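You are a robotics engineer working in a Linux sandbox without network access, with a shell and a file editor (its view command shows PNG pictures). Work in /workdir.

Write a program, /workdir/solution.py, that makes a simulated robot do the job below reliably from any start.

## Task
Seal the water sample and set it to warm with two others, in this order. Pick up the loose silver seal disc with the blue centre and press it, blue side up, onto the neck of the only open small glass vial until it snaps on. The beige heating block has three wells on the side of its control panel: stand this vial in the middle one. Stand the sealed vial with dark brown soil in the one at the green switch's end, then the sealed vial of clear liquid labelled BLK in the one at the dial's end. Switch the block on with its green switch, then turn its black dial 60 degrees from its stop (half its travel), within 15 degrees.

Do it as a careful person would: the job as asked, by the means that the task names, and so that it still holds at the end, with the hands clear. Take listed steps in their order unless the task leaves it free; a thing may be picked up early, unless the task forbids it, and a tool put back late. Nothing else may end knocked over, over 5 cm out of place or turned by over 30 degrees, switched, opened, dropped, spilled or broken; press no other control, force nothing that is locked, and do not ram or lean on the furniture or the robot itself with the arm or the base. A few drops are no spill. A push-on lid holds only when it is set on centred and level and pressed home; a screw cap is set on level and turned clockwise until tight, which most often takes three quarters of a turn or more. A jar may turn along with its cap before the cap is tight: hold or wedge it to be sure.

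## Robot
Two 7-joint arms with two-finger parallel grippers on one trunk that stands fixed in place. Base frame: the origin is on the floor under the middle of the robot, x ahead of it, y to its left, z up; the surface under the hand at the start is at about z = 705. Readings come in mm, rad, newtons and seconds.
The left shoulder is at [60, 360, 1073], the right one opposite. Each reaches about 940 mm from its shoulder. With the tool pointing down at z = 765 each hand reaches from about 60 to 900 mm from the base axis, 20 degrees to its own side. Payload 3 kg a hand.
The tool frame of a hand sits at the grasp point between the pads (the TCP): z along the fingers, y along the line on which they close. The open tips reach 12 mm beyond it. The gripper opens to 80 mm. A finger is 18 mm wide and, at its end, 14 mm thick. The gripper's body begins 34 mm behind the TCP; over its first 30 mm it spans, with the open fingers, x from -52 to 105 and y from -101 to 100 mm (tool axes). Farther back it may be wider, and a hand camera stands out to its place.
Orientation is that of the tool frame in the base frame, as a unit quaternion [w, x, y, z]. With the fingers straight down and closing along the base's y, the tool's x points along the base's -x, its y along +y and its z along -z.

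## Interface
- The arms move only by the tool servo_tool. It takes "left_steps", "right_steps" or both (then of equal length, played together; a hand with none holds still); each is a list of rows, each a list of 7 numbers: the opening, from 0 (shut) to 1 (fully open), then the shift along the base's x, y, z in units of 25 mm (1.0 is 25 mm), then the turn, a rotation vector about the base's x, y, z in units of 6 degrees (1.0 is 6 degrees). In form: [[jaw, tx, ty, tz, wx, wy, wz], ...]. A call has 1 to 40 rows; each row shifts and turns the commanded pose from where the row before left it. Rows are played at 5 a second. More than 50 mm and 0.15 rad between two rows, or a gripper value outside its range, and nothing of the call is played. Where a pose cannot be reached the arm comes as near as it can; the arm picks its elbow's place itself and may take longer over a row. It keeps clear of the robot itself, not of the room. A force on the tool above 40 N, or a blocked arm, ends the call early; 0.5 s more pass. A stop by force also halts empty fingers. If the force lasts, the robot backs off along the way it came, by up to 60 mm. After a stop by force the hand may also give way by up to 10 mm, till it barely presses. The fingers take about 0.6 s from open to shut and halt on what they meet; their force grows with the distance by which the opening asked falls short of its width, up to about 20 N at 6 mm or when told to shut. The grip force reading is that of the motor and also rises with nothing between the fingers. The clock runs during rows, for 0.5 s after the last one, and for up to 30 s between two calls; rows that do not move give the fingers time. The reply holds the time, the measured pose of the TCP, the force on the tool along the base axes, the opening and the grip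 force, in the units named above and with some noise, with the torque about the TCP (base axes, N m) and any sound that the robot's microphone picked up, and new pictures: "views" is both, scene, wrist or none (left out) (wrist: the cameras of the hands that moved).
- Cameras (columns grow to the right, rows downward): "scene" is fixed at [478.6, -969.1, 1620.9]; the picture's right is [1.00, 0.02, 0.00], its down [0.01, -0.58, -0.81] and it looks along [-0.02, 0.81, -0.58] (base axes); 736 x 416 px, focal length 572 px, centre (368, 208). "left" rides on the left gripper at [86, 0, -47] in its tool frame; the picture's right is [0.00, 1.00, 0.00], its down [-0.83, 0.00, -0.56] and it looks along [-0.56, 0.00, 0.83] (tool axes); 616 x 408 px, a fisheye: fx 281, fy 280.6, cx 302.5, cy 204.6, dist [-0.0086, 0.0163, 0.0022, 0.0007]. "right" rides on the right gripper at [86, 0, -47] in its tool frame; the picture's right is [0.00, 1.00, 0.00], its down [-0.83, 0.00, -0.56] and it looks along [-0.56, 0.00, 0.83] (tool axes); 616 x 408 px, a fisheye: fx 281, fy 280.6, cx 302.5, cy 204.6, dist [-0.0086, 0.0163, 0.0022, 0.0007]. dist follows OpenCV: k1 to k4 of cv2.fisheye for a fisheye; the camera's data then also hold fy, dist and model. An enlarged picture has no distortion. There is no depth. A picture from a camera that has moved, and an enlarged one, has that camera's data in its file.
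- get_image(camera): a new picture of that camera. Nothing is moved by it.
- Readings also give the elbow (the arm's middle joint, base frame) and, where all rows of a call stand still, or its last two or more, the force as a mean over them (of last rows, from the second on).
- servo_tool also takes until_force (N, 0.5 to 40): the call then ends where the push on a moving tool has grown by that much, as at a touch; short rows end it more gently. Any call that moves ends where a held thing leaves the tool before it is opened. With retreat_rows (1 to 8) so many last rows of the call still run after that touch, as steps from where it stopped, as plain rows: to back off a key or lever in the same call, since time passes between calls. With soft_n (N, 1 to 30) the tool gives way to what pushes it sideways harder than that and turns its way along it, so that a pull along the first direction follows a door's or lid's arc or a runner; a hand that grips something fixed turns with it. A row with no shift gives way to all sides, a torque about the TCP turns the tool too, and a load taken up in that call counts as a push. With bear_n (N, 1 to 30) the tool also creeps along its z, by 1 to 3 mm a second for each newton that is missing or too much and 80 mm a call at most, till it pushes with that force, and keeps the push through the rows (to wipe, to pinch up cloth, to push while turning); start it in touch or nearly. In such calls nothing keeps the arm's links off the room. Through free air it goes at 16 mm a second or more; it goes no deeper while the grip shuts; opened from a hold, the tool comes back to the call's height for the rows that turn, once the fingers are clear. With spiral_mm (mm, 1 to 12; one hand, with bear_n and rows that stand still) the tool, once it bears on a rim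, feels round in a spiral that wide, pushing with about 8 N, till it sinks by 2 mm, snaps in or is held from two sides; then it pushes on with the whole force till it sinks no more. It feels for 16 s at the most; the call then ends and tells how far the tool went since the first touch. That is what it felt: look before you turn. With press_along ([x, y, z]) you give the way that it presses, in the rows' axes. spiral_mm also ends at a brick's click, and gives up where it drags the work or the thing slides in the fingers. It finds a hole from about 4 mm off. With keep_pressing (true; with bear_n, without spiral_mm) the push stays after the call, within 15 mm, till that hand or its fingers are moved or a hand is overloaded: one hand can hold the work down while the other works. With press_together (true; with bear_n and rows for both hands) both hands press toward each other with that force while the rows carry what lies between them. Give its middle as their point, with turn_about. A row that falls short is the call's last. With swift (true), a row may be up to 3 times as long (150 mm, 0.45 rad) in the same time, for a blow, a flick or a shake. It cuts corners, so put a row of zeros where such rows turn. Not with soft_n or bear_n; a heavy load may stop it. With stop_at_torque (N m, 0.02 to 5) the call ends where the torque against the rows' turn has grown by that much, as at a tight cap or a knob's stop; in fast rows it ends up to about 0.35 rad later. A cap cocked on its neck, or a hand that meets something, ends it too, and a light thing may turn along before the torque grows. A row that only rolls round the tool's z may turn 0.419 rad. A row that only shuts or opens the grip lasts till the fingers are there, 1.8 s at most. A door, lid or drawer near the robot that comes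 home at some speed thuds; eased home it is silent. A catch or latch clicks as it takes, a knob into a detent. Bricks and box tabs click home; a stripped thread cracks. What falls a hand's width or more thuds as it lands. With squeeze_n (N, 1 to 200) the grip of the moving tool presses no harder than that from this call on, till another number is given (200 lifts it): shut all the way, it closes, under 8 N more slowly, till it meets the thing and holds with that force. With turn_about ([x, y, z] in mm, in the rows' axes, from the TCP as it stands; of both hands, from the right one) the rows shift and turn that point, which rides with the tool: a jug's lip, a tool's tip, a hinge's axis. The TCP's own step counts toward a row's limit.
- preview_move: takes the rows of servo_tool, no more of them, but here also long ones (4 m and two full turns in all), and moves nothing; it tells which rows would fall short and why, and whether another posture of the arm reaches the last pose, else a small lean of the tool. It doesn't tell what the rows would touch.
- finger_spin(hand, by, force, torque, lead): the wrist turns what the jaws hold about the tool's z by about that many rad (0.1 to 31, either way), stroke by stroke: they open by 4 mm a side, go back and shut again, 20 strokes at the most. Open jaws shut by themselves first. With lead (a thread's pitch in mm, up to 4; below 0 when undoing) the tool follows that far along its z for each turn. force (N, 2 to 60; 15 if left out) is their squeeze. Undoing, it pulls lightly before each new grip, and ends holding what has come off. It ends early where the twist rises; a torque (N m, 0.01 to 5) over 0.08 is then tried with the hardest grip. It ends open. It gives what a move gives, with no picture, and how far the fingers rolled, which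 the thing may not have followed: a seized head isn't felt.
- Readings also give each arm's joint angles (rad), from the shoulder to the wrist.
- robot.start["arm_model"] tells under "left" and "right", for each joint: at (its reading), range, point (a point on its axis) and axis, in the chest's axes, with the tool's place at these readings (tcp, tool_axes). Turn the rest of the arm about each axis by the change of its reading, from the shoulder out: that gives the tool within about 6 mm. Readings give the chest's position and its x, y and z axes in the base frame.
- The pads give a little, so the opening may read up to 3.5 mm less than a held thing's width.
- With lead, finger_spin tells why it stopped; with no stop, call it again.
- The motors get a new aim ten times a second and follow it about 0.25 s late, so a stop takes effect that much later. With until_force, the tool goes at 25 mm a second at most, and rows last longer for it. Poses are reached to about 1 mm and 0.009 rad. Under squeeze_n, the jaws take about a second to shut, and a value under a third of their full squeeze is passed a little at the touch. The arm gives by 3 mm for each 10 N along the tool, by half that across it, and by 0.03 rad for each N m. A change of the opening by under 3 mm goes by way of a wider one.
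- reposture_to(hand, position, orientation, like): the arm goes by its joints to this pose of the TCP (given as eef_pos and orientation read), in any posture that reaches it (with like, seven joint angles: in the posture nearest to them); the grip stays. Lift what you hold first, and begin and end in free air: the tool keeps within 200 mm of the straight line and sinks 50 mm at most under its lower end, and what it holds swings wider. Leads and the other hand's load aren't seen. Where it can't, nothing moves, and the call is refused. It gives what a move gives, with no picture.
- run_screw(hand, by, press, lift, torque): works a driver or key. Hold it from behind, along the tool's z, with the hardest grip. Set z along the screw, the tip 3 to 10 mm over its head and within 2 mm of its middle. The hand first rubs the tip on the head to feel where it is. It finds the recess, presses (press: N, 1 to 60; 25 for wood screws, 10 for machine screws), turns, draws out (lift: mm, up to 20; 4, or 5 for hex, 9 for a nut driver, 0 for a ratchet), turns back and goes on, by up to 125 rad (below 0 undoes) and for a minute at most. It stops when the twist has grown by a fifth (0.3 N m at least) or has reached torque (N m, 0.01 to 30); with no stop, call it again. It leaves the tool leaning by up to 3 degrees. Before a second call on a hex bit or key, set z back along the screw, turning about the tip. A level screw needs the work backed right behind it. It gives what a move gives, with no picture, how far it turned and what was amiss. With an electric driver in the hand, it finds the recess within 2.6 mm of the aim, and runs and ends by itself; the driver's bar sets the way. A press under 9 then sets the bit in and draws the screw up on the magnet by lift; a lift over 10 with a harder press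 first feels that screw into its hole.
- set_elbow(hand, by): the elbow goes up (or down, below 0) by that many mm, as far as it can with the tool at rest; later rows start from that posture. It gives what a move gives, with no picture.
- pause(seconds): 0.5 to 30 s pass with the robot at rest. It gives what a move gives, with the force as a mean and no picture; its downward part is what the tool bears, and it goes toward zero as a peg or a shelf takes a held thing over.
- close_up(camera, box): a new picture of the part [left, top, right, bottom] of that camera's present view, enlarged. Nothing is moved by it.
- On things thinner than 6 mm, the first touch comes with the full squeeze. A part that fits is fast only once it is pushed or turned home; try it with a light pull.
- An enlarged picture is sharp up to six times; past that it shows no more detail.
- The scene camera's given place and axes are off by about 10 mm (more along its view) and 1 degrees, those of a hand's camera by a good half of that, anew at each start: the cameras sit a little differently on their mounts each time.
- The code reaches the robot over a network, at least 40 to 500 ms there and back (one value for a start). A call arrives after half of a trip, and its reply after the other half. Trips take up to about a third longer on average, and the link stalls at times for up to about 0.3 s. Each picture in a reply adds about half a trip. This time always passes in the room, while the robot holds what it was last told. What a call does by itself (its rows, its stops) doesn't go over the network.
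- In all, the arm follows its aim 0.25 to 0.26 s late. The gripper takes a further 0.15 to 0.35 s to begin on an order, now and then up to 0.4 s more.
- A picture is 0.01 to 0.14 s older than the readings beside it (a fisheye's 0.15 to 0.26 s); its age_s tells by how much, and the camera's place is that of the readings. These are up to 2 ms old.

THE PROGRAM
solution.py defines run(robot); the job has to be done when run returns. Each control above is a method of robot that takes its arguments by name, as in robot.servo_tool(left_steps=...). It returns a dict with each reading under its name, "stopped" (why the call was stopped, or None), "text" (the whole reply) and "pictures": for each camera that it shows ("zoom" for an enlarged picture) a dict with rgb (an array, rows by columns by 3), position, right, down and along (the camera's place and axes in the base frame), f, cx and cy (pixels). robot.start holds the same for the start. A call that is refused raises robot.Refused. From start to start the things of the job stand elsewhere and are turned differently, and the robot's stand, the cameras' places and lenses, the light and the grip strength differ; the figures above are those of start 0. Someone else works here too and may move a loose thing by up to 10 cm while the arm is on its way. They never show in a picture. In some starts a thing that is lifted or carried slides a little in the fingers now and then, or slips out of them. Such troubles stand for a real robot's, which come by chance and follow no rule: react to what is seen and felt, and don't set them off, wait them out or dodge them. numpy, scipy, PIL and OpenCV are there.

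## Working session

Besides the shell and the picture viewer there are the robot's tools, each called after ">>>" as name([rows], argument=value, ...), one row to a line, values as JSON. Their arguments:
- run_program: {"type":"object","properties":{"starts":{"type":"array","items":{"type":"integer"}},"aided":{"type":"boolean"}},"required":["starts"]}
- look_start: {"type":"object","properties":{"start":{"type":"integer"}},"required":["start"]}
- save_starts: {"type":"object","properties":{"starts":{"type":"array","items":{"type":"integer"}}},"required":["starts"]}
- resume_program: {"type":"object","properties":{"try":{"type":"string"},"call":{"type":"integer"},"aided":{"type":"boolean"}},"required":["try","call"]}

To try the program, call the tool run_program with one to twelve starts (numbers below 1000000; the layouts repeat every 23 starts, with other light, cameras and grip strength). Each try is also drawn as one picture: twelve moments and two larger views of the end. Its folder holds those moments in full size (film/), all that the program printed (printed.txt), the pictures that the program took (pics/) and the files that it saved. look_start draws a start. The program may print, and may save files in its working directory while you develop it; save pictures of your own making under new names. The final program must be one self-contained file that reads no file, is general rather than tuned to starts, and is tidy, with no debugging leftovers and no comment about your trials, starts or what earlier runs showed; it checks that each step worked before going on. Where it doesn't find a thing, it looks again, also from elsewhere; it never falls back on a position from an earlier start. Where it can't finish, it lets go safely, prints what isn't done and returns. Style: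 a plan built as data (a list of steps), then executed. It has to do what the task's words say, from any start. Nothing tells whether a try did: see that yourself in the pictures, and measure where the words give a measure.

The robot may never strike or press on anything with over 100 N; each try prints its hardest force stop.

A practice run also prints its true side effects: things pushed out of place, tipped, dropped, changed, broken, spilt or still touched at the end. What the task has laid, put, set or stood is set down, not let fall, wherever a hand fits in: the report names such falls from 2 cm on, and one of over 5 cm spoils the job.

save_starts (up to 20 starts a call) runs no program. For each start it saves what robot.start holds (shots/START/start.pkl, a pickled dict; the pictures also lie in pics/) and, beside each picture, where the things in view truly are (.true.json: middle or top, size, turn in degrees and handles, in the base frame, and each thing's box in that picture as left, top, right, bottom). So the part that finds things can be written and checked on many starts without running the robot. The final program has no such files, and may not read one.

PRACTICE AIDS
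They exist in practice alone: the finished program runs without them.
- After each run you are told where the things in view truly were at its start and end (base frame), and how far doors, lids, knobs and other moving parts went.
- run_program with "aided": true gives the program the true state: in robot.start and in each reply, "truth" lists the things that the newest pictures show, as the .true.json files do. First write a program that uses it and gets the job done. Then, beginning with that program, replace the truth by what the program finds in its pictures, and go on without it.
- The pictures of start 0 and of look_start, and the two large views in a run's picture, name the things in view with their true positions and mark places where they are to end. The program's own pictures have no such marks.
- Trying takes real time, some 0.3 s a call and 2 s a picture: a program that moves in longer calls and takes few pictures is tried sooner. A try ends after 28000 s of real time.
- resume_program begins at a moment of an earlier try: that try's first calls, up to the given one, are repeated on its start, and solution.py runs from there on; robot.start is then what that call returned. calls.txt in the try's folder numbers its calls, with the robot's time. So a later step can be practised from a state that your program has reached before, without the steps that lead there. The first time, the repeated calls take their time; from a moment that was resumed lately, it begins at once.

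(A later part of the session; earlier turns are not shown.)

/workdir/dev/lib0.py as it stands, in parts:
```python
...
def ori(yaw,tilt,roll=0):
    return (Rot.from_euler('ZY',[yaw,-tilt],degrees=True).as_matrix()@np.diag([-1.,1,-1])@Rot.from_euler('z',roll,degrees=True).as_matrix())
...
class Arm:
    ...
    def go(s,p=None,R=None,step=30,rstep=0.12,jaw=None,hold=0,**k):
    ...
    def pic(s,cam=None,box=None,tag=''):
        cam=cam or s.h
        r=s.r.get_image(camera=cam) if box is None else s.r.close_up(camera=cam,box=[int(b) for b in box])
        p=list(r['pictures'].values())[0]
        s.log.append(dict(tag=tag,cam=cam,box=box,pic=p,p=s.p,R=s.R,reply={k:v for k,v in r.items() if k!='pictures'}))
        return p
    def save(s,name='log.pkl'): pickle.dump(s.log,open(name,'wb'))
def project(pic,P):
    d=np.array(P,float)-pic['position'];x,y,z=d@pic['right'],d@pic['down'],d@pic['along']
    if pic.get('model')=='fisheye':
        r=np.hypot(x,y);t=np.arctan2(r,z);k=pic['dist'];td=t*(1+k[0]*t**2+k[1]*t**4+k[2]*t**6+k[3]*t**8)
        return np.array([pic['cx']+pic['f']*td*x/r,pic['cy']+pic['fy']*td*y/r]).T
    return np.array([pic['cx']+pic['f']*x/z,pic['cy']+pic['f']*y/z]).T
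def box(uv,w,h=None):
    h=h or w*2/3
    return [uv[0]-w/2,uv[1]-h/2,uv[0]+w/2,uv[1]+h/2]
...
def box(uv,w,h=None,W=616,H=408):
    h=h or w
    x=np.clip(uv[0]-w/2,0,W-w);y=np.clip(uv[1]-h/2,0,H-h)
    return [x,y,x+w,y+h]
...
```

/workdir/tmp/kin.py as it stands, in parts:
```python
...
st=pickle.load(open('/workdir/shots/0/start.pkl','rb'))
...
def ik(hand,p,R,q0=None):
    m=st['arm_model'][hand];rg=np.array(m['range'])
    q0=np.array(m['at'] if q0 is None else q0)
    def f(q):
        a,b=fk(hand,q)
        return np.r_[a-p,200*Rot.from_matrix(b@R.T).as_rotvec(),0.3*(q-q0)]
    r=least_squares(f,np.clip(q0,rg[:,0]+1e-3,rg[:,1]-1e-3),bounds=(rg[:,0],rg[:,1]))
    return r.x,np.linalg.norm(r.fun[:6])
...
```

```bash
cd /workdir; cat > dev/e7.py <<'E'
MOUNT=np.array([86,0,-47.])
def run(robot):
    L=Arm(robot,'left');Rr=Arm(robot,'right')
    T={t['name']:np.array(t.get('centre',t.get('top'))) for t in robot.start['truth']}
    Rr.go([380,-500,1080],ori(0,0))
    L.last=Rr.last
    cur=[(180,0)]
    def to(p,yaw,tilt):
        p0=L.p;p=np.array(p,float);a=np.array(cur[0],float);b=np.array([yaw,tilt],float)
        n=int(max(np.linalg.norm(p-p0)/35,np.abs(a-b).max()/6))+1
        rows=[];Rp=L.R
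        for i in range(1,n+1):
            R=ori(*(a+(b-a)*i/n),180)
            rows.append([L.jaw,*((p-p0)/n/25),*(np.degrees(Rot.from_matrix(R@Rp.T).as_rotvec())/6)]);Rp=R
        L.rows(rows+[[L.jaw]+[0]*6]);cur[0]=(yaw,tilt)
        L.log.append(dict(tag='move',reply={k:v for k,v in L.last.items() if k!='pictures'}))
        if L.last['stopped']: print(L.last['stopped'])
    def cam(C,yaw,tilt): to(np.array(C)-ori(yaw,tilt,180)@MOUNT,yaw,tilt)
    for C,yaw,tilt in [((380,170,1030),180,22),((330,-80,990),180,0),((460,-150,1000),130,35),((470,-30,1000),90,5),((490,130,1000),50,35)]:
        cam(C,yaw,tilt);L.pic(tag='survey')
    cam((740,100,1060),10,32);p=L.pic(tag='block_far')
    W=T['left front block well']+[21,-42,36]
    cam(W+[-15,0,165],0,32);p=L.pic(tag='block');L.pic(box=box(project(p,W),260),tag='block_zoom')
    D=T['block temperature dial'];S=T['heating block switch']
    cam((D+S)/2+[-40,0,210],0,40);p=L.pic(tag='panel');L.pic(box=box(project(p,D),100),tag='dial');L.pic(box=box(project(p,S),100),tag='switch')
    V=T['uncrimped water vial']*[1,1,0]+[0,0,780]
    cam(V+[0,0,200],90,20)
    cam(V+[-25,10,150],150,0);p=L.pic(tag='vial_far');L.pic(box=box(project(p,V),140),tag='vial_far_zoom')
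    cam(V+[0,0,95],150,0);p=L.pic(tag='vial_top');L.pic(box=box(project(p,V),110),tag='vial_top_zoom')
    L.jaw=.27
    to(V+[0,0,35],150,0);p=L.pic(tag='vial_side');L.pic(box=box(project(p,V-[0,0,15]),140),tag='vial_side_zoom')
    L.jaw=.5
    D=V+[-60,-100,-72]
    to(D+[0,0,110],150,0)
    to(D+[0,0,60],150,0);p=L.pic(tag='disc');L.pic(box=box(project(p,D),110),tag='disc_zoom')
    to(D+[0,0,150],150,0);L.pic(tag='end')
    L.save()
    open('truth0.pkl','wb').write(pickle.dumps(robot.start['truth']))
E
cat dev/lib0.py dev/e7.py > solution.py
```

```text
(no output)
```

>>> run_program(starts=[1,3,4,7,9,13,15,18], aided=true)

```text
start 1: the program crashed; ended at 12 s after 8 calls; force stops 0; side effects: none; picture: runs/009_start1/film.png
truly, at the start (base frame, mm): uncrimped water vial middle [430.0, -70.0, 742.0], turned -90.0 degrees; middle front block well top [831.0, 110.0, 791.0], turned -90.0 degrees; uncrimped soil vial middle [430.0, 100.0, 742.0], turned -90.0 degrees; left front block well top [831.0, 152.0, 791.0], turned -90.0 degrees; blank headspace vial middle [530.0, 158.0, 743.0], turned -168.0 degrees; right front block well top [831.0, 68.0, 791.0], turned -90.0 degrees; heating block switch middle [744.0, 182.0, 747.0], turned to -7.0 degrees (shut -7.0, open 7.0); block temperature dial middle [742.0, 50.0, 752.0], turned to 0.0 degrees (shut 0.0, open 120.0); crimper lever middle [861.0, -178.0, 1029.0], turned to -0.0 degrees (shut 0.0, open 60.0); yellow tube cap middle [584.0, 274.0, 803.0], turned -84.0 degrees; dispenser plunger middle [870.0, -380.0, 1007.0], slid to -0.0 (shut 0.0, open 28.0); crimper jaw middle [810.0, -150.0, 838.0], slid to -0.0 (shut 0.0, open 27.0); crimp cap middle [430.0, 100.0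, 782.0], turned -90.0 degrees; solvent beaker middle [580.0, -230.0, 741.0], turned -90.0 degrees; orange-capped sample tube middle [584.0, 242.0, 759.0], turned -100.0 degrees; yellow-capped sample tube middle [584.0, 274.0, 757.0], turned -84.0 degrees
truly, at the end (base frame, mm): uncrimped water vial middle [430.0, -70.0, 742.0], turned -90.0 degrees; middle front block well top [831.0, 110.0, 791.0], turned -90.0 degrees; uncrimped soil vial middle [430.0, 100.0, 742.0], turned -90.0 degrees; left front block well top [831.0, 152.0, 791.0], turned -90.0 degrees; blank headspace vial middle [530.0, 158.0, 743.0], turned -168.0 degrees; right front block well top [831.0, 68.0, 791.0], turned -90.0 degrees; heating block switch middle [744.0, 182.0, 747.0], turned to -7.0 degrees (shut -7.0, open 7.0); block temperature dial middle [742.0, 50.0, 752.0], turned to 0.0 degrees (shut 0.0, open 120.0); solvent beaker middle [580.0, -230.0, 741.0], turned -90.0 degrees; crimp cap middle [370.0, -170.0, 706.0], turned -90.0 degrees; headspace vial middle [618.0, -62.0, 747.0], turned -107.0 degrees; headspace vial middle [618.0, -26.0, 747.0], turned -94.0 degrees; crimped oil vial middle [582.0, 10.0, 747.0], turned -104.0 degrees; headspace rack middle [600.0, 10.0, 722.0], turned -90.0 degrees; crimp cap middle [430.0, 100.0, 782.0], turned -90.0 degrees; headspace vial middle [618.0, 46.0, 747.0], turned -68.0 degrees
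truly, parts that move: heating block switch turns from -7 (shut) to 7 (open) degrees: -7 at the start, -7 to -7 on the way, -7 at the end; block temperature dial turns from 0 (shut) to 120 (open) degrees: 0 at the start, 0 to 0 on the way, 0 at the end; crimper lever turns from 0 (shut) to 60 (open) degrees: -0 at the start, -0 to -0 on the way, -0 at the end; dispenser plunger slides from 0 (shut) to 28 (open) mm: -0 at the start, -0 to -0 on the way, -0 at the end; crimper jaw slides from 0 (shut) to 27 (open) mm: -0 at the start, -0 to -0 on the way, -0 at the end
go t 3.1 p [ 380.2 -500.8 1078. ] q [0.001, 0.0, 1.0, 0.001] F [1.4, 0.0, -0.4] w 80.0 gf 0.0 J [-0.152, -0.651, -0.241, 2.648, -0.157, 1.134, -0.278] None
   err [ 0.2 -0.8 -2. ] [ 0.11 -0.11  0.  ]
Traceback (most recent call last):
  File "solution.py", line 94, in run
    cam(C,yaw,tilt);L.pic(tag='survey')
    ~~~^^^^^^^^^^^^
  File "solution.py", line 92, in cam
    def cam(C,yaw,tilt): to(np.array(C)-ori(yaw,tilt,180)@MOUNT,yaw,tilt)
                         ~~^^^^^^^^^^^^^^^^^^^^^^^^^^^^^^^^^^^^^^^^^^^^^^
  File "solution.py", line 89, in to
    L.rows(rows+[[L.jaw]+[0]*6]);cur[0]=(yaw,tilt)
    ~~~~~~^^^^^^^^^^^^^^^^^^^^^^
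  File "solution.py", line 20, in rows
    s.last=s.r.servo_tool(**{s.h+'_steps':[[float(x) for x in r] for r in rows]},**k);return s.last
           ~~~~~~~~~~~~~~^^^^^^^^^^^^^^^^^^^^^^^^^^^^^^^^^^^^^^^^^^^^^^^^^^^^^^^^^^^^
Refused: row 1 steps farther than a row can; nothing moved

start 3: the program crashed; ended at 11 s after 8 calls; force stops 0; side effects: none; picture: runs/009_start3/film.png
truly, at the start (base frame, mm): uncrimped water vial middle [380.0, -20.0, 742.0], turned -90.0 degrees; middle front block well top [781.0, 160.0, 791.0], turned -90.0 degrees; uncrimped soil vial middle [380.0, 150.0, 742.0], turned -90.0 degrees; left front block well top [781.0, 202.0, 791.0], turned -90.0 degrees; blank headspace vial middle [425.0, 277.0, 743.0], turned -160.0 degrees; right front block well top [781.0, 118.0, 791.0], turned -90.0 degrees; heating block switch middle [694.0, 232.0, 747.0], turned to -7.0 degrees (shut -7.0, open 7.0); block temperature dial middle [692.0, 100.0, 752.0], turned to 0.0 degrees (shut 0.0, open 120.0); crimper lever middle [811.0, -128.0, 1029.0], turned to -0.0 degrees (shut 0.0, open 60.0); yellow tube cap middle [534.0, 324.0, 803.0], turned -84.0 degrees; dispenser plunger middle [820.0, -330.0, 1007.0], slid to -0.0 (shut 0.0, open 28.0); orange-capped sample tube middle [534.0, 292.0, 759.0], turned -100.0 degrees; yellow-capped sample tube middle [534.0, 324.0, 757.0], turned -84.0 degrees; green-capped sample tube middle [534.0, 356.0, 759.0], turned -71.0 degrees; empty tube middle [566.0, 292.0, 759.0], turned -96.0 degrees; empty tube middle [566.0, 324.0, 759.0], turned -76.0 degrees
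truly, at the end (base frame, mm): uncrimped water vial middle [380.0, -20.0, 742.0], turned -90.0 degrees; middle front block well top [781.0, 160.0, 791.0], turned -90.0 degrees; uncrimped soil vial middle [380.0, 150.0, 742.0], turned -90.0 degrees; left front block well top [781.0, 202.0, 791.0], turned -90.0 degrees; blank headspace vial middle [425.0, 277.0, 743.0], turned -160.0 degrees; right front block well top [781.0, 118.0, 791.0], turned -90.0 degrees; heating block switch middle [694.0, 232.0, 747.0], turned to -7.0 degrees (shut -7.0, open 7.0); block temperature dial middle [692.0, 100.0, 752.0], turned to 0.0 degrees (shut 0.0, open 120.0); solvent beaker middle [530.0, -180.0, 741.0], turned -90.0 degrees; headspace vial middle [568.0, -12.0, 747.0], turned -107.0 degrees; crimp cap middle [320.0, -120.0, 706.0], turned -90.0 degrees; headspace vial middle [568.0, 24.0, 747.0], turned -94.0 degrees; crimped oil vial middle [532.0, 60.0, 747.0], turned -104.0 degrees; crimper jaw middle [760.0, -100.0, 838.0], slid to -0.0 (shut 0.0, open 27.0); white bench wipe middle [544.0, -383.0, 708.0]; headspace rack middle [550.0, 60.0, 722.0], turned -90.0 degrees
truly, parts that move: heating block switch turns from -7 (shut) to 7 (open) degrees: -7 at the start, -7 to -7 on the way, -7 at the end; block temperature dial turns from 0 (shut) to 120 (open) degrees: 0 at the start, 0 to 0 on the way, 0 at the end; crimper lever turns from 0 (shut) to 60 (open) degrees: -0 at the start, -0 to -0 on the way, -0 at the end; dispenser plunger slides from 0 (shut) to 28 (open) mm: -0 at the start, -0 to -0 on the way, -0 at the end; crimper jaw slides from 0 (shut) to 27 (open) mm: -0 at the start, -0 to -0 on the way, -0 at the end
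go t 3.4 p [ 378.4 -499.7 1076.1] q [0.0, 0.0, 1.0, 0.001] F [0.0, -0.6, 0.0] w 79.9 gf 0.1 J [-0.096, -0.665, -0.291, 2.655, -0.194, 1.138, -0.246] None
   err [-1.6  0.3 -3.9] [0.11 0.   0.  ]
Traceback (most recent call last):
  File "solution.py", line 94, in run
    cam(C,yaw,tilt);L.pic(tag='survey')
    ~~~^^^^^^^^^^^^
  File "solution.py", line 92, in cam
    def cam(C,yaw,tilt): to(np.array(C)-ori(yaw,tilt,180)@MOUNT,yaw,tilt)
                         ~~^^^^^^^^^^^^^^^^^^^^^^^^^^^^^^^^^^^^^^^^^^^^^^
  File "solution.py", line 89, in to
    L.rows(rows+[[L.jaw]+[0]*6]);cur[0]=(yaw,tilt)
    ~~~~~~^^^^^^^^^^^^^^^^^^^^^^
  File "solution.py", line 20, in rows
    s.last=s.r.servo_tool(**{s.h+'_steps':[[float(x) for x in r] for r in rows]},**k);return s.last
           ~~~~~~~~~~~~~~^^^^^^^^^^^^^^^^^^^^^^^^^^^^^^^^^^^^^^^^^^^^^^^^^^^^^^^^^^^^
Refused: row 1 steps farther than a row can; nothing moved

start 4: the program crashed; ended at 11 s after 8 calls; force stops 0; side effects: none; picture: runs/009_start4/film.png
truly, at the start (base frame, mm): uncrimped water vial middle [480.0, -120.0, 742.0], turned -90.0 degrees; middle front block well top [881.0, 60.0, 791.0], turned -90.0 degrees; uncrimped soil vial middle [480.0, 50.0, 742.0], turned -90.0 degrees; left front block well top [881.0, 102.0, 791.0], turned -90.0 degrees; blank headspace vial middle [430.0, 168.0, 743.0], turned 90.0 degrees; right front block well top [881.0, 18.0, 791.0], turned -90.0 degrees; heating block switch middle [794.0, 132.0, 747.0], turned to -7.0 degrees (shut -7.0, open 7.0); block temperature dial middle [792.0, 0.0, 752.0], turned to 0.0 degrees (shut 0.0, open 120.0); yellow tube cap middle [634.0, 224.0, 803.0], turned -84.0 degrees; solvent beaker middle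 [630.0, -280.0, 741.0], turned -90.0 degrees; headspace vial middle [668.0, -112.0, 747.0], turned -107.0 degrees; crimp cap middle [420.0, -220.0, 706.0], turned -90.0 degrees; crimped oil vial middle [632.0, -40.0, 747.0], turned -104.0 degrees; headspace vial middle [668.0, -76.0, 747.0], turned -94.0 degrees; crimp cap middle [480.0, 50.0, 782.0], turned -90.0 degrees; green-capped sample tube middle [634.0, 256.0, 759.0], turned -71.0 degrees
truly, at the end (base frame, mm): uncrimped water vial middle [480.0, -120.0, 742.0], turned -90.0 degrees; middle front block well top [881.0, 60.0, 791.0], turned -90.0 degrees; uncrimped soil vial middle [480.0, 50.0, 742.0], turned -90.0 degrees; left front block well top [881.0, 102.0, 791.0], turned -90.0 degrees; blank headspace vial middle [430.0, 168.0, 743.0], turned 90.0 degrees; right front block well top [881.0, 18.0, 791.0], turned -90.0 degrees; heating block switch middle [794.0, 132.0, 747.0], turned to -7.0 degrees (shut -7.0, open 7.0); block temperature dial middle [792.0, 0.0, 752.0], turned to 0.0 degrees (shut 0.0, open 120.0); crimp cap middle [420.0, -220.0, 706.0], turned -90.0 degrees; solvent beaker middle [630.0, -280.0, 741.0], turned -90.0 degrees; headspace vial middle [668.0, -112.0, 747.0], turned -107.0 degrees; crimp cap middle [480.0, 50.0, 782.0], turned -90.0 degrees; crimped oil vial middle [632.0, -40.0, 747.0], turned -104.0 degrees; headspace vial middle [668.0, -76.0, 747.0], turned -94.0 degrees; headspace rack middle [650.0, -40.0, 722.0], turned -90.0 degrees; headspace vial middle [668.0, -4.0, 747.0], turned -68.0 degrees
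truly, parts that move: heating block switch turns from -7 (shut) to 7 (open) degrees: -7 at the start, -7 to -7 on the way, -7 at the end; block temperature dial turns from 0 (shut) to 120 (open) degrees: 0 at the start, 0 to 0 on the way, 0 at the end
go t 3.0 p [ 380.1 -500.2 1079.3] q [0.001, -0.001, 1.0, 0.001] F [0.0, 0.1, -0.5] w 80.0 gf 0.1 J [-0.066, -0.667, -0.314, 2.642, -0.208, 1.148, -0.232] None
   err [ 0.1 -0.2 -0.7] [ 0.11 -0.11  0.11]
Traceback (most recent call last):
  File "solution.py", line 94, in run
    cam(C,yaw,tilt);L.pic(tag='survey')
    ~~~^^^^^^^^^^^^
  File "solution.py", line 92, in cam
    def cam(C,yaw,tilt): to(np.array(C)-ori(yaw,tilt,180)@MOUNT,yaw,tilt)
                         ~~^^^^^^^^^^^^^^^^^^^^^^^^^^^^^^^^^^^^^^^^^^^^^^
  File "solution.py", line 89, in to
    L.rows(rows+[[L.jaw]+[0]*6]);cur[0]=(yaw,tilt)
    ~~~~~~^^^^^^^^^^^^^^^^^^^^^^
  File "solution.py", line 20, in rows
    s.last=s.r.servo_tool(**{s.h+'_steps':[[float(x) for x in r] for r in rows]},**k);return s.last
           ~~~~~~~~~~~~~~^^^^^^^^^^^^^^^^^^^^^^^^^^^^^^^^^^^^^^^^^^^^^^^^^^^^^^^^^^^^
Refused: row 1 steps farther than a row can; nothing moved

start 7: the program crashed; ended at 13 s after 8 calls; force stops 0; side effects: none; picture: runs/009_start7/film.png
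truly, at the start (base frame, mm): uncrimped water vial middle [430.0, -70.0, 742.0], turned -90.0 degrees; middle front block well top [831.0, 110.0, 791.0], turned -90.0 degrees; uncrimped soil vial middle [430.0, 100.0, 742.0], turned -90.0 degrees; left front block well top [831.0, 152.0, 791.0], turned -90.0 degrees; blank headspace vial middle [321.0, 149.0, 743.0], turned 6.0 degrees; right front block well top [831.0, 68.0, 791.0], turned -90.0 degrees; heating block switch middle [744.0, 182.0, 747.0], turned to -7.0 degrees (shut -7.0, open 7.0); block temperature dial middle [742.0, 50.0, 752.0], turned to 0.0 degrees (shut 0.0, open 120.0); crimper lever middle [861.0, -178.0, 1029.0], turned to -0.0 degrees (shut 0.0, open 60.0); yellow tube cap middle [584.0, 274.0, 803.0], turned -84.0 degrees; green-capped sample tube middle [584.0, 306.0, 759.0], turned -71.0 degrees; empty tube middle [616.0, 338.0, 759.0], turned -100.0 degrees; blue-capped sample tube middle [584.0, 338.0, 759.0], turned -108.0 degrees; empty tube middle [616.0, 274.0, 759.0], turned -76.0 degrees; empty tube middle [616.0, 370.0, 759.0], turned -87.0 degrees; red-capped sample tube middle [584.0, 370.0, 759.0], turned -108.0 degrees
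truly, at the end (base frame, mm): uncrimped water vial middle [430.0, -70.0, 742.0], turned -90.0 degrees; middle front block well top [831.0, 110.0, 791.0], turned -90.0 degrees; uncrimped soil vial middle [430.0, 100.0, 742.0], turned -90.0 degrees; left front block well top [831.0, 152.0, 791.0], turned -90.0 degrees; blank headspace vial middle [321.0, 149.0, 743.0], turned 6.0 degrees; right front block well top [831.0, 68.0, 791.0], turned -90.0 degrees; heating block switch middle [744.0, 182.0, 747.0], turned to -7.0 degrees (shut -7.0, open 7.0); block temperature dial middle [742.0, 50.0, 752.0], turned to 0.0 degrees (shut 0.0, open 120.0); solvent beaker middle [580.0, -230.0, 741.0], turned -90.0 degrees; crimp cap middle [370.0, -170.0, 706.0], turned -90.0 degrees; headspace vial middle [618.0, -62.0, 747.0], turned -107.0 degrees; headspace vial middle [618.0, -26.0, 747.0], turned -94.0 degrees; crimped oil vial middle [582.0, 10.0, 747.0], turned -104.0 degrees; headspace rack middle [600.0, 10.0, 722.0], turned -90.0 degrees; headspace vial middle [618.0, 46.0, 747.0], turned -68.0 degrees; crimp cap middle [430.0, 100.0, 782.0], turned -90.0 degrees
truly, parts that move: heating block switch turns from -7 (shut) to 7 (open) degrees: -7 at the start, -7 to -7 on the way, -7 at the end; block temperature dial turns from 0 (shut) to 120 (open) degrees: 0 at the start, 0 to 0 on the way, 0 at the end; crimper lever turns from 0 (shut) to 60 (open) degrees: -0 at the start, -0 to -0 on the way, -0 at the end
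go t 3.3 p [ 379.7 -499.7 1079.2] q [0.001, 0.0, 1.0, 0.002] F [0.3, -0.4, 0.0] w 79.9 gf 0.0 J [-0.084, -0.665, -0.3, 2.646, -0.199, 1.147, -0.239] None
   err [-0.3  0.3 -0.8] [ 0.23 -0.11  0.  ]
Traceback (most recent call last):
  File "solution.py", line 94, in run
    cam(C,yaw,tilt);L.pic(tag='survey')
    ~~~^^^^^^^^^^^^
  File "solution.py", line 92, in cam
    def cam(C,yaw,tilt): to(np.array(C)-ori(yaw,tilt,180)@MOUNT,yaw,tilt)
                         ~~^^^^^^^^^^^^^^^^^^^^^^^^^^^^^^^^^^^^^^^^^^^^^^
  File "solution.py", line 89, in to
    L.rows(rows+[[L.jaw]+[0]*6]);cur[0]=(yaw,tilt)
    ~~~~~~^^^^^^^^^^^^^^^^^^^^^^
  File "solution.py", line 20, in rows
    s.last=s.r.servo_tool(**{s.h+'_steps':[[float(x) for x in r] for r in rows]},**k);return s.last
           ~~~~~~~~~~~~~~^^^^^^^^^^^^^^^^^^^^^^^^^^^^^^^^^^^^^^^^^^^^^^^^^^^^^^^^^^^^
Refused: row 1 steps farther than a row can; nothing moved

start 9: the program crashed; ended at 11 s after 8 calls; force stops 0; side effects: none; picture: runs/009_start9/film.png
truly, at the start (base frame, mm): uncrimped water vial middle [430.0, -120.0, 742.0], turned -90.0 degrees; middle front block well top [831.0, 60.0, 791.0], turned -90.0 degrees; uncrimped soil vial middle [430.0, 50.0, 742.0], turned -90.0 degrees; left front block well top [831.0, 102.0, 791.0], turned -90.0 degrees; blank headspace vial middle [394.0, 85.0, 743.0], turned -95.0 degrees; right front block well top [831.0, 18.0, 791.0], turned -90.0 degrees; heating block switch middle [744.0, 132.0, 747.0], turned to -7.0 degrees (shut -7.0, open 7.0); block temperature dial middle [742.0, 0.0, 752.0], turned to 0.0 degrees (shut 0.0, open 120.0); crimper lever middle [861.0, -228.0, 1029.0], turned to -0.0 degrees (shut 0.0, open 60.0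); crimper jaw middle [810.0, -200.0, 838.0], slid to -0.0 (shut 0.0, open 27.0); yellow tube cap middle [584.0, 224.0, 803.0], turned -84.0 degrees; dispenser plunger middle [870.0, -430.0, 1007.0], slid to -0.0 (shut 0.0, open 28.0); solvent beaker middle [580.0, -280.0, 741.0], turned -90.0 degrees; headspace vial middle [618.0, -112.0, 747.0], turned -107.0 degrees; headspace vial middle [618.0, -76.0, 747.0], turned -94.0 degrees; empty tube middle [616.0, 224.0, 759.0], turned -76.0 degrees
truly, at the end (base frame, mm): uncrimped water vial middle [430.0, -120.0, 742.0], turned -90.0 degrees; middle front block well top [831.0, 60.0, 791.0], turned -90.0 degrees; uncrimped soil vial middle [430.0, 50.0, 742.0], turned -90.0 degrees; left front block well top [831.0, 102.0, 791.0], turned -90.0 degrees; blank headspace vial middle [394.0, 85.0, 743.0], turned -95.0 degrees; right front block well top [831.0, 18.0, 791.0], turned -90.0 degrees; heating block switch middle [744.0, 132.0, 747.0], turned to -7.0 degrees (shut -7.0, open 7.0); block temperature dial middle [742.0, 0.0, 752.0], turned to 0.0 degrees (shut 0.0, open 120.0); headspace vial middle [618.0, -112.0, 747.0], turned -107.0 degrees; solvent beaker middle [580.0, -280.0, 741.0], turned -90.0 degrees; crimped oil vial middle [582.0, -40.0, 747.0], turned -104.0 degrees; headspace vial middle [618.0, -76.0, 747.0], turned -94.0 degrees; crimp cap middle [370.0, -220.0, 706.0], turned -90.0 degrees; headspace rack middle [600.0, -40.0, 722.0], turned -90.0 degrees; crimp cap middle [430.0, 50.0, 782.0], turned -90.0 degrees; headspace vial middle [618.0, -4.0, 747.0], turned -68.0 degrees
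truly, parts that move: heating block switch turns from -7 (shut) to 7 (open) degrees: -7 at the start, -7 to -7 on the way, -7 at the end; block temperature dial turns from 0 (shut) to 120 (open) degrees: 0 at the start, 0 to 0 on the way, 0 at the end; crimper lever turns from 0 (shut) to 60 (open) degrees: -0 at the start, -0 to -0 on the way, -0 at the end; crimper jaw slides from 0 (shut) to 27 (open) mm: -0 at the start, -0 to -0 on the way, -0 at the end; dispenser plunger slides from 0 (shut) to 28 (open) mm: -0 at the start, -0 to -0 on the way, -0 at the end
go t 3.2 p [ 381.  -499.1 1078.9] q [0.001, 0.0, 1.0, 0.001] F [-0.5, 0.3, -0.2] w 80.1 gf 0.0 J [-0.148, -0.653, -0.239, 2.646, -0.155, 1.138, -0.274] None
   err [ 1.   0.9 -1.1] [ 0.11 -0.11  0.  ]
Traceback (most recent call last):
  File "solution.py", line 94, in run
    cam(C,yaw,tilt);L.pic(tag='survey')
    ~~~^^^^^^^^^^^^
  File "solution.py", line 92, in cam
    def cam(C,yaw,tilt): to(np.array(C)-ori(yaw,tilt,180)@MOUNT,yaw,tilt)
                         ~~^^^^^^^^^^^^^^^^^^^^^^^^^^^^^^^^^^^^^^^^^^^^^^
  File "solution.py", line 89, in to
    L.rows(rows+[[L.jaw]+[0]*6]);cur[0]=(yaw,tilt)
    ~~~~~~^^^^^^^^^^^^^^^^^^^^^^
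  File "solution.py", line 20, in rows
    s.last=s.r.servo_tool(**{s.h+'_steps':[[float(x) for x in r] for r in rows]},**k);return s.last
           ~~~~~~~~~~~~~~^^^^^^^^^^^^^^^^^^^^^^^^^^^^^^^^^^^^^^^^^^^^^^^^^^^^^^^^^^^^
Refused: row 1 steps farther than a row can; nothing moved

start 13: the program crashed; ended at 11 s after 8 calls; force stops 0; side effects: none; picture: runs/009_start13/film.png
truly, at the start (base frame, mm): uncrimped water vial middle [480.0, -70.0, 742.0], turned -90.0 degrees; middle front block well top [881.0, 110.0, 791.0], turned -90.0 degrees; uncrimped soil vial middle [480.0, 100.0, 742.0], turned -90.0 degrees; left front block well top [881.0, 152.0, 791.0], turned -90.0 degrees; blank headspace vial middle [463.0, 274.0, 743.0], turned 158.0 degrees; right front block well top [881.0, 68.0, 791.0], turned -90.0 degrees; heating block switch middle [794.0, 182.0, 747.0], turned to -7.0 degrees (shut -7.0, open 7.0); block temperature dial middle [792.0, 50.0, 752.0], turned to 0.0 degrees (shut 0.0, open 120.0); yellow tube cap middle [634.0, 274.0, 803.0], turned -84.0 degrees; crimp cap middle [480.0, 100.0, 782.0], turned -90.0 degrees; orange-capped sample tube middle [634.0, 242.0, 759.0], turned -100.0 degrees; yellow-capped sample tube middle [634.0, 274.0, 757.0], turned -84.0 degrees; green-capped sample tube middle [634.0, 306.0, 759.0], turned -71.0 degrees; blue-capped sample tube middle [634.0, 338.0, 759.0], turned -108.0 degrees; empty tube middle [666.0, 242.0, 759.0], turned -96.0 degrees; empty tube middle [666.0, 274.0, 759.0], turned -76.0 degrees
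truly, at the end (base frame, mm): uncrimped water vial middle [480.0, -70.0, 742.0], turned -90.0 degrees; middle front block well top [881.0, 110.0, 791.0], turned -90.0 degrees; uncrimped soil vial middle [480.0, 100.0, 742.0], turned -90.0 degrees; left front block well top [881.0, 152.0, 791.0], turned -90.0 degrees; blank headspace vial middle [463.0, 274.0, 743.0], turned 158.0 degrees; right front block well top [881.0, 68.0, 791.0], turned -90.0 degrees; heating block switch middle [794.0, 182.0, 747.0], turned to -7.0 degrees (shut -7.0, open 7.0); block temperature dial middle [792.0, 50.0, 752.0], turned to 0.0 degrees (shut 0.0, open 120.0); crimp cap middle [420.0, -170.0, 706.0], turned -90.0 degrees; solvent beaker middle [630.0, -230.0, 741.0], turned -90.0 degrees; headspace vial middle [668.0, -62.0, 747.0], turned -107.0 degrees; crimped oil vial middle [632.0, 10.0, 747.0], turned -104.0 degrees; headspace vial middle [668.0, -26.0, 747.0], turned -94.0 degrees; crimp cap middle [480.0, 100.0, 782.0], turned -90.0 degrees; headspace rack middle [650.0, 10.0, 722.0], turned -90.0 degrees; headspace vial middle [668.0, 46.0, 747.0], turned -68.0 degrees
truly, parts that move: heating block switch turns from -7 (shut) to 7 (open) degrees: -7 at the start, -7 to -7 on the way, -7 at the end; block temperature dial turns from 0 (shut) to 120 (open) degrees: 0 at the start, 0 to 0 on the way, 0 at the end
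go t 2.8 p [ 380.9 -499.6 1080. ] q [0.0, 0.0, 1.0, 0.002] F [0.4, 0.0, -0.5] w 79.7 gf 0.0 J [-0.103, -0.658, -0.279, 2.641, -0.183, 1.147, -0.25] None
   err [0.9 0.4 0. ] [0.23 0.   0.  ]
Traceback (most recent call last):
  File "solution.py", line 94, in run
    cam(C,yaw,tilt);L.pic(tag='survey')
    ~~~^^^^^^^^^^^^
  File "solution.py", line 92, in cam
    def cam(C,yaw,tilt): to(np.array(C)-ori(yaw,tilt,180)@MOUNT,yaw,tilt)
                         ~~^^^^^^^^^^^^^^^^^^^^^^^^^^^^^^^^^^^^^^^^^^^^^^
  File "solution.py", line 89, in to
    L.rows(rows+[[L.jaw]+[0]*6]);cur[0]=(yaw,tilt)
    ~~~~~~^^^^^^^^^^^^^^^^^^^^^^
  File "solution.py", line 20, in rows
    s.last=s.r.servo_tool(**{s.h+'_steps':[[float(x) for x in r] for r in rows]},**k);return s.last
           ~~~~~~~~~~~~~~^^^^^^^^^^^^^^^^^^^^^^^^^^^^^^^^^^^^^^^^^^^^^^^^^^^^^^^^^^^^
Refused: row 1 steps farther than a row can; nothing moved

start 15: the program crashed; ended at 11 s after 8 calls; force stops 0; side effects: none; picture: runs/009_start15/film.png
truly, at the start (base frame, mm): uncrimped water vial middle [480.0, -120.0, 742.0], turned -90.0 degrees; middle front block well top [881.0, 60.0, 791.0], turned -90.0 degrees; uncrimped soil vial middle [480.0, 50.0, 742.0], turned -90.0 degrees; left front block well top [881.0, 102.0, 791.0], turned -90.0 degrees; blank headspace vial middle [478.0, 265.0, 743.0], turned 11.0 degrees; right front block well top [881.0, 18.0, 791.0], turned -90.0 degrees; heating block switch middle [794.0, 132.0, 747.0], turned to -7.0 degrees (shut -7.0, open 7.0); block temperature dial middle [792.0, 0.0, 752.0], turned to 0.0 degrees (shut 0.0, open 120.0); yellow tube cap middle [634.0, 224.0, 803.0], turned -84.0 degrees; solvent beaker middle [630.0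, -280.0, 741.0], turned -90.0 degrees; headspace vial middle [668.0, -112.0, 747.0], turned -107.0 degrees; headspace vial middle [668.0, -76.0, 747.0], turned -94.0 degrees; crimped oil vial middle [632.0, -40.0, 747.0], turned -104.0 degrees; green-capped sample tube middle [634.0, 256.0, 759.0], turned -71.0 degrees; crimp cap middle [420.0, -220.0, 706.0], turned -90.0 degrees; empty tube middle [666.0, 224.0, 759.0], turned -76.0 degrees
truly, at the end (base frame, mm): uncrimped water vial middle [480.0, -120.0, 742.0], turned -90.0 degrees; middle front block well top [881.0, 60.0, 791.0], turned -90.0 degrees; uncrimped soil vial middle [480.0, 50.0, 742.0], turned -90.0 degrees; left front block well top [881.0, 102.0, 791.0], turned -90.0 degrees; blank headspace vial middle [478.0, 265.0, 743.0], turned 11.0 degrees; right front block well top [881.0, 18.0, 791.0], turned -90.0 degrees; heating block switch middle [794.0, 132.0, 747.0], turned to -7.0 degrees (shut -7.0, open 7.0); block temperature dial middle [792.0, 0.0, 752.0], turned to 0.0 degrees (shut 0.0, open 120.0); crimp cap middle [420.0, -220.0, 706.0], turned -90.0 degrees; solvent beaker middle [630.0, -280.0, 741.0], turned -90.0 degrees; headspace vial middle [668.0, -112.0, 747.0], turned -107.0 degrees; crimp cap middle [480.0, 50.0, 782.0], turned -90.0 degrees; crimped oil vial middle [632.0, -40.0, 747.0], turned -104.0 degrees; headspace vial middle [668.0, -76.0, 747.0], turned -94.0 degrees; headspace rack middle [650.0, -40.0, 722.0], turned -90.0 degrees; headspace vial middle [668.0, -4.0, 747.0], turned -68.0 degrees
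truly, parts that move: heating block switch turns from -7 (shut) to 7 (open) degrees: -7 at the start, -7 to -7 on the way, -7 at the end; block temperature dial turns from 0 (shut) to 120 (open) degrees: 0 at the start, 0 to 0 on the way, 0 at the end
go t 3.0 p [ 380.5 -497.6 1079.1] q [0.0, 0.0, 1.0, 0.001] F [0.2, 0.4, -0.3] w 80.0 gf 0.1 J [-0.079, -0.665, -0.297, 2.646, -0.197, 1.148, -0.234] None
   err [ 0.5  2.4 -0.9] [0.11 0.   0.  ]
Traceback (most recent call last):
  File "solution.py", line 94, in run
    cam(C,yaw,tilt);L.pic(tag='survey')
    ~~~^^^^^^^^^^^^
  File "solution.py", line 92, in cam
    def cam(C,yaw,tilt): to(np.array(C)-ori(yaw,tilt,180)@MOUNT,yaw,tilt)
                         ~~^^^^^^^^^^^^^^^^^^^^^^^^^^^^^^^^^^^^^^^^^^^^^^
  File "solution.py", line 89, in to
    L.rows(rows+[[L.jaw]+[0]*6]);cur[0]=(yaw,tilt)
    ~~~~~~^^^^^^^^^^^^^^^^^^^^^^
  File "solution.py", line 20, in rows
    s.last=s.r.servo_tool(**{s.h+'_steps':[[float(x) for x in r] for r in rows]},**k);return s.last
           ~~~~~~~~~~~~~~^^^^^^^^^^^^^^^^^^^^^^^^^^^^^^^^^^^^^^^^^^^^^^^^^^^^^^^^^^^^
Refused: row 1 steps farther than a row can; nothing moved

start 18: the program crashed; ended at 12 s after 8 calls; force stops 0; side effects: none; picture: runs/009_start18/film.png
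truly, at the start (base frame, mm): uncrimped water vial middle [480.0, -70.0, 742.0], turned -90.0 degrees; middle front block well top [881.0, 110.0, 791.0], turned -90.0 degrees; uncrimped soil vial middle [480.0, 100.0, 742.0], turned -90.0 degrees; left front block well top [881.0, 152.0, 791.0], turned -90.0 degrees; blank headspace vial middle [553.0, 189.0, 743.0], turned 58.0 degrees; right front block well top [881.0, 68.0, 791.0], turned -90.0 degrees; heating block switch middle [794.0, 182.0, 747.0], turned to -7.0 degrees (shut -7.0, open 7.0); block temperature dial middle [792.0, 50.0, 752.0], turned to 0.0 degrees (shut 0.0, open 120.0); crimper lever middle [911.0, -178.0, 1029.0], turned to -0.0 degrees (shut 0.0, open 60.0); solvent beaker middle [630.0, -230.0, 741.0], turned -90.0 degrees; crimper jaw middle [860.0, -150.0, 838.0], slid to -0.0 (shut 0.0, open 27.0); yellow tube cap middle [634.0, 274.0, 803.0], turned -84.0 degrees; dispenser plunger middle [920.0, -380.0, 1007.0], slid to -0.0 (shut 0.0, open 28.0); headspace vial middle [668.0, -62.0, 747.0], turned -107.0 degrees; crimp cap middle [480.0, 100.0, 782.0], turned -90.0 degrees; headspace vial middle [668.0, -26.0, 747.0], turned -94.0 degrees
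truly, at the end (base frame, mm): uncrimped water vial middle [480.0, -70.0, 742.0], turned -90.0 degrees; middle front block well top [881.0, 110.0, 791.0], turned -90.0 degrees; uncrimped soil vial middle [480.0, 100.0, 742.0], turned -90.0 degrees; left front block well top [881.0, 152.0, 791.0], turned -90.0 degrees; blank headspace vial middle [553.0, 189.0, 743.0], turned 58.0 degrees; right front block well top [881.0, 68.0, 791.0], turned -90.0 degrees; heating block switch middle [794.0, 182.0, 747.0], turned to -7.0 degrees (shut -7.0, open 7.0); block temperature dial middle [792.0, 50.0, 752.0], turned to 0.0 degrees (shut 0.0, open 120.0); crimp cap middle [420.0, -170.0, 706.0], turned -90.0 degrees; solvent beaker middle [630.0, -230.0, 741.0], turned -90.0 degrees; headspace vial middle [668.0, -62.0, 747.0], turned -107.0 degrees; crimped oil vial middle [632.0, 10.0, 747.0], turned -104.0 degrees; headspace vial middle [668.0, -26.0, 747.0], turned -94.0 degrees; crimp cap middle [480.0, 100.0, 782.0], turned -90.0 degrees; headspace rack middle [650.0, 10.0, 722.0], turned -90.0 degrees; headspace vial middle [668.0, 46.0, 747.0], turned -68.0 degrees
truly, parts that move: heating block switch turns from -7 (shut) to 7 (open) degrees: -7 at the start, -7 to -7 on the way, -7 at the end; block temperature dial turns from 0 (shut) to 120 (open) degrees: 0 at the start, 0 to 0 on the way, 0 at the end; crimper lever turns from 0 (shut) to 60 (open) degrees: -0 at the start, -0 to -0 on the way, -0 at the end; crimper jaw slides from 0 (shut) to 27 (open) mm: -0 at the start, -0 to -0 on the way, -0 at the end; dispenser plunger slides from 0 (shut) to 28 (open) mm: -0 at the start, -0 to -0 on the way, -0 at the end
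go t 3.2 p [ 380.6 -500.8 1079.3] q [0.001, 0.0, 1.0, 0.002] F [-0.2, 0.0, 0.6] w 80.0 gf 0.0 J [-0.119, -0.656, -0.269, 2.644, -0.176, 1.141, -0.262] None
   err [ 0.6 -0.8 -0.7] [ 0.23 -0.11  0.  ]
Traceback (most recent call last):
  File "solution.py", line 94, in run
    cam(C,yaw,tilt);L.pic(tag='survey')
    ~~~^^^^^^^^^^^^
  File "solution.py", line 92, in cam
    def cam(C,yaw,tilt): to(np.array(C)-ori(yaw,tilt,180)@MOUNT,yaw,tilt)
                         ~~^^^^^^^^^^^^^^^^^^^^^^^^^^^^^^^^^^^^^^^^^^^^^^
  File "solution.py", line 89, in to
    L.rows(rows+[[L.jaw]+[0]*6]);cur[0]=(yaw,tilt)
    ~~~~~~^^^^^^^^^^^^^^^^^^^^^^
  File "solution.py", line 20, in rows
    s.last=s.r.servo_tool(**{s.h+'_steps':[[float(x) for x in r] for r in rows]},**k);return s.last
           ~~~~~~~~~~~~~~^^^^^^^^^^^^^^^^^^^^^^^^^^^^^^^^^^^^^^^^^^^^^^^^^^^^^^^^^^^^
Refused: row 1 steps farther than a row can; nothing moved
```

```bash
cd /workdir; rm -rf runs/009_*; sed -i 's|np.abs(a-b).max()/6))+1|np.linalg.norm(a-b)/6.5))+1|' dev/e7.py; cat dev/lib0.py dev/e7.py | sed 's/^    def say(s,tag=..):/    def say(s,tag=""):\n        return/' > solution.py
```

```text
(no output)
```

>>> run_program(starts=[9], aided=true)

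```text
start 9: the program crashed; ended at 11 s after 8 calls; force stops 0; side effects: none; picture: runs/010_start9/film.png
truly, at the start (base frame, mm): uncrimped water vial middle [430.0, -120.0, 742.0], turned -90.0 degrees; middle front block well top [831.0, 60.0, 791.0], turned -90.0 degrees; uncrimped soil vial middle [430.0, 50.0, 742.0], turned -90.0 degrees; left front block well top [831.0, 102.0, 791.0], turned -90.0 degrees; blank headspace vial middle [394.0, 85.0, 743.0], turned -95.0 degrees; right front block well top [831.0, 18.0, 791.0], turned -90.0 degrees; heating block switch middle [744.0, 132.0, 747.0], turned to -7.0 degrees (shut -7.0, open 7.0); block temperature dial middle [742.0, 0.0, 752.0], turned to 0.0 degrees (shut 0.0, open 120.0); crimper lever middle [861.0, -228.0, 1029.0], turned to -0.0 degrees (shut 0.0, open 60.0); crimper jaw middle [810.0, -200.0, 838.0], slid to -0.0 (shut 0.0, open 27.0); yellow tube cap middle [584.0, 224.0, 803.0], turned -84.0 degrees; dispenser plunger middle [870.0, -430.0, 1007.0], slid to -0.0 (shut 0.0, open 28.0); solvent beaker middle [580.0, -280.0, 741.0], turned -90.0 degrees; headspace vial middle [618.0, -112.0, 747.0], turned -107.0 degrees; headspace vial middle [618.0, -76.0, 747.0], turned -94.0 degrees; empty tube middle [616.0, 224.0, 759.0], turned -76.0 degrees
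truly, at the end (base frame, mm): uncrimped water vial middle [430.0, -120.0, 742.0], turned -90.0 degrees; middle front block well top [831.0, 60.0, 791.0], turned -90.0 degrees; uncrimped soil vial middle [430.0, 50.0, 742.0], turned -90.0 degrees; left front block well top [831.0, 102.0, 791.0], turned -90.0 degrees; blank headspace vial middle [394.0, 85.0, 743.0], turned -95.0 degrees; right front block well top [831.0, 18.0, 791.0], turned -90.0 degrees; heating block switch middle [744.0, 132.0, 747.0], turned to -7.0 degrees (shut -7.0, open 7.0); block temperature dial middle [742.0, 0.0, 752.0], turned to 0.0 degrees (shut 0.0, open 120.0); headspace vial middle [618.0, -112.0, 747.0], turned -107.0 degrees; solvent beaker middle [580.0, -280.0, 741.0], turned -90.0 degrees; crimped oil vial middle [582.0, -40.0, 747.0], turned -104.0 degrees; headspace vial middle [618.0, -76.0, 747.0], turned -94.0 degrees; crimp cap middle [370.0, -220.0, 706.0], turned -90.0 degrees; headspace rack middle [600.0, -40.0, 722.0], turned -90.0 degrees; crimp cap middle [430.0, 50.0, 782.0], turned -90.0 degrees; headspace vial middle [618.0, -4.0, 747.0], turned -68.0 degrees
truly, parts that move: heating block switch turns from -7 (shut) to 7 (open) degrees: -7 at the start, -7 to -7 on the way, -7 at the end; block temperature dial turns from 0 (shut) to 120 (open) degrees: 0 at the start, 0 to 0 on the way, 0 at the end; crimper lever turns from 0 (shut) to 60 (open) degrees: -0 at the start, -0 to -0 on the way, -0 at the end; crimper jaw slides from 0 (shut) to 27 (open) mm: -0 at the start, -0 to -0 on the way, -0 at the end; dispenser plunger slides from 0 (shut) to 28 (open) mm: -0 at the start, -0 to -0 on the way, -0 at the end
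   err [ 1.   0.9 -1.1] [ 0.11 -0.11  0.  ]
Traceback (most recent call last):
  File "solution.py", line 95, in run
    cam(C,yaw,tilt);L.pic(tag='survey')
    ~~~^^^^^^^^^^^^
  File "solution.py", line 93, in cam
    def cam(C,yaw,tilt): to(np.array(C)-ori(yaw,tilt,180)@MOUNT,yaw,tilt)
                         ~~^^^^^^^^^^^^^^^^^^^^^^^^^^^^^^^^^^^^^^^^^^^^^^
  File "solution.py", line 90, in to
    L.rows(rows+[[L.jaw]+[0]*6]);cur[0]=(yaw,tilt)
    ~~~~~~^^^^^^^^^^^^^^^^^^^^^^
  File "solution.py", line 21, in rows
    s.last=s.r.servo_tool(**{s.h+'_steps':[[float(x) for x in r] for r in rows]},**k);return s.last
           ~~~~~~~~~~~~~~^^^^^^^^^^^^^^^^^^^^^^^^^^^^^^^^^^^^^^^^^^^^^^^^^^^^^^^^^^^^
Refused: row 1 steps farther than a row can; nothing moved
```

```bash
cd /workdir/tmp; cat > k4.py <<'E'
from kin import *
np.set_printoptions(precision=2,suppress=True,linewidth=150)
M=np.array([86,0,-47.])
q=st['arm_model']['left']['at']
for C,yaw,tilt in [((380,170,1030),180,22),((330,-80,990),180,0),((460,-150,1000),130,35),((430,-80,1000),120,30),((470,-30,1000),90,5),((490,130,1000),50,35)]:
    R=ori(yaw,tilt,180);q,e=ik('left',np.array(C)-R@M,R,q);print(C,round(e,1),q)
print('water vial, far layout')
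for yaw in [0,20,40,60,80,100,120,140]:
    R=ori(yaw,33,180);q,e=ik('left',np.array([480,-120,762]),R,[.9,.7,0,1.9,-1,.8,-.7]);print(yaw,round(e,1),q)
E
python3 k4.py
```

```text
(380, 170, 1030) 0.0 [0.2  0.01 0.2  2.34 0.16 1.15 0.31]
(330, -80, 990) 0.0 [ 0.58  0.23  0.32  2.14 -0.1   0.79  0.96]
(460, -150, 1000) 14.3 [0.89 1.23 0.02 0.47 0.   2.   0.03]
(430, -80, 1000) 0.0 [ 0.88  0.74  0.04  1.33 -0.09  1.59 -0.11]
(470, -30, 1000) 0.0 [ 0.76  0.4   0.12  1.84 -0.12  0.97 -0.63]
(490, 130, 1000) 0.0 [ 0.71  0.12  0.03  2.4  -0.86  0.86 -0.88]
water vial, far layout
0 0.0 [ 0.86  0.73  0.    1.91 -1.34  0.44 -1.05]
20 0.0 [ 0.88  0.75  0.05  1.84 -1.09  0.67 -0.96]
40 0.0 [ 0.89  0.81  0.08  1.72 -0.87  0.89 -0.83]
60 0.0 [ 0.89  0.88  0.1   1.56 -0.68  1.09 -0.69]
80 0.0 [ 0.87  0.96  0.12  1.39 -0.52  1.28 -0.51]
100 0.0 [ 0.83  1.04  0.14  1.23 -0.37  1.43 -0.3 ]
120 0.0 [ 0.77  1.09  0.17  1.13 -0.23  1.51 -0.07]
140 0.0 [ 0.7   1.1   0.2   1.12 -0.1   1.5   0.18]
```

```bash
cd /workdir; sed -i 's|((460,-150,1000),130,35)|((430,-80,1000),120,30)|' dev/e7.py; cat dev/lib0.py dev/e7.py | sed 's/^    def say(s,tag=..):/    def say(s,tag=""):\n        return/' > solution.py; rm -rf runs/010_*
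```

```text
(no output)
```

>>> run_program(starts=[9], aided=true)

```text
start 9: the program ran to its end; ended at 37 s after 36 calls; force stops 0; side effects: none; picture: runs/011_start9/film.png
truly, at the start (base frame, mm): uncrimped water vial middle [430.0, -120.0, 742.0], turned -90.0 degrees; middle front block well top [831.0, 60.0, 791.0], turned -90.0 degrees; uncrimped soil vial middle [430.0, 50.0, 742.0], turned -90.0 degrees; left front block well top [831.0, 102.0, 791.0], turned -90.0 degrees; blank headspace vial middle [394.0, 85.0, 743.0], turned -95.0 degrees; right front block well top [831.0, 18.0, 791.0], turned -90.0 degrees; heating block switch middle [744.0, 132.0, 747.0], turned to -7.0 degrees (shut -7.0, open 7.0); block temperature dial middle [742.0, 0.0, 752.0], turned to 0.0 degrees (shut 0.0, open 120.0); crimper lever middle [861.0, -228.0, 1029.0], turned to -0.0 degrees (shut 0.0, open 60.0); crimper jaw middle [810.0, -200.0, 838.0], slid to -0.0 (shut 0.0, open 27.0); yellow tube cap middle [584.0, 224.0, 803.0], turned -84.0 degrees; dispenser plunger middle [870.0, -430.0, 1007.0], slid to -0.0 (shut 0.0, open 28.0); solvent beaker middle [580.0, -280.0, 741.0], turned -90.0 degrees; headspace vial middle [618.0, -112.0, 747.0], turned -107.0 degrees; headspace vial middle [618.0, -76.0, 747.0], turned -94.0 degrees; empty tube middle [616.0, 224.0, 759.0], turned -76.0 degrees
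truly, at the end (base frame, mm): uncrimped water vial middle [430.0, -120.0, 742.0], turned -90.0 degrees; middle front block well top [831.0, 60.0, 791.0], turned -90.0 degrees; uncrimped soil vial middle [430.0, 50.0, 742.0], turned -90.0 degrees; left front block well top [831.0, 102.0, 791.0], turned -90.0 degrees; blank headspace vial middle [394.0, 85.0, 743.0], turned -95.0 degrees; right front block well top [831.0, 18.0, 791.0], turned -90.0 degrees; heating block switch middle [744.0, 132.0, 747.0], turned to -7.0 degrees (shut -7.0, open 7.0); block temperature dial middle [742.0, 0.0, 752.0], turned to 0.0 degrees (shut 0.0, open 120.0); crimp cap middle [370.0, -220.0, 706.0], turned -90.0 degrees; solvent beaker middle [580.0, -280.0, 741.0], turned -90.0 degrees; crimp cap middle [430.0, 50.0, 782.0], turned -90.0 degrees; headspace vial middle [618.0, -112.0, 747.0], turned -107.0 degrees; crimped oil vial middle [582.0, -40.0, 747.0], turned -104.0 degrees; headspace vial middle [618.0, -76.0, 747.0], turned -94.0 degrees; headspace rack middle [600.0, -40.0, 722.0], turned -90.0 degrees; headspace vial middle [618.0, -4.0, 747.0], turned -68.0 degrees
truly, parts that move: heating block switch turns from -7 (shut) to 7 (open) degrees: -7 at the start, -7 to -7 on the way, -7 at the end; block temperature dial turns from 0 (shut) to 120 (open) degrees: 0 at the start, 0 to 0 on the way, 0 at the end; crimper lever turns from 0 (shut) to 60 (open) degrees: -0 at the start, -0 to -0 on the way, -0 at the end; crimper jaw slides from 0 (shut) to 27 (open) mm: -0 at the start, -0 to -0 on the way, -0 at the end; dispenser plunger slides from 0 (shut) to 28 (open) mm: -0 at the start, -0 to -0 on the way, -0 at the end
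   err [ 0.6  0.9 -1.7] [ 0.11 -0.11  0.  ]
```

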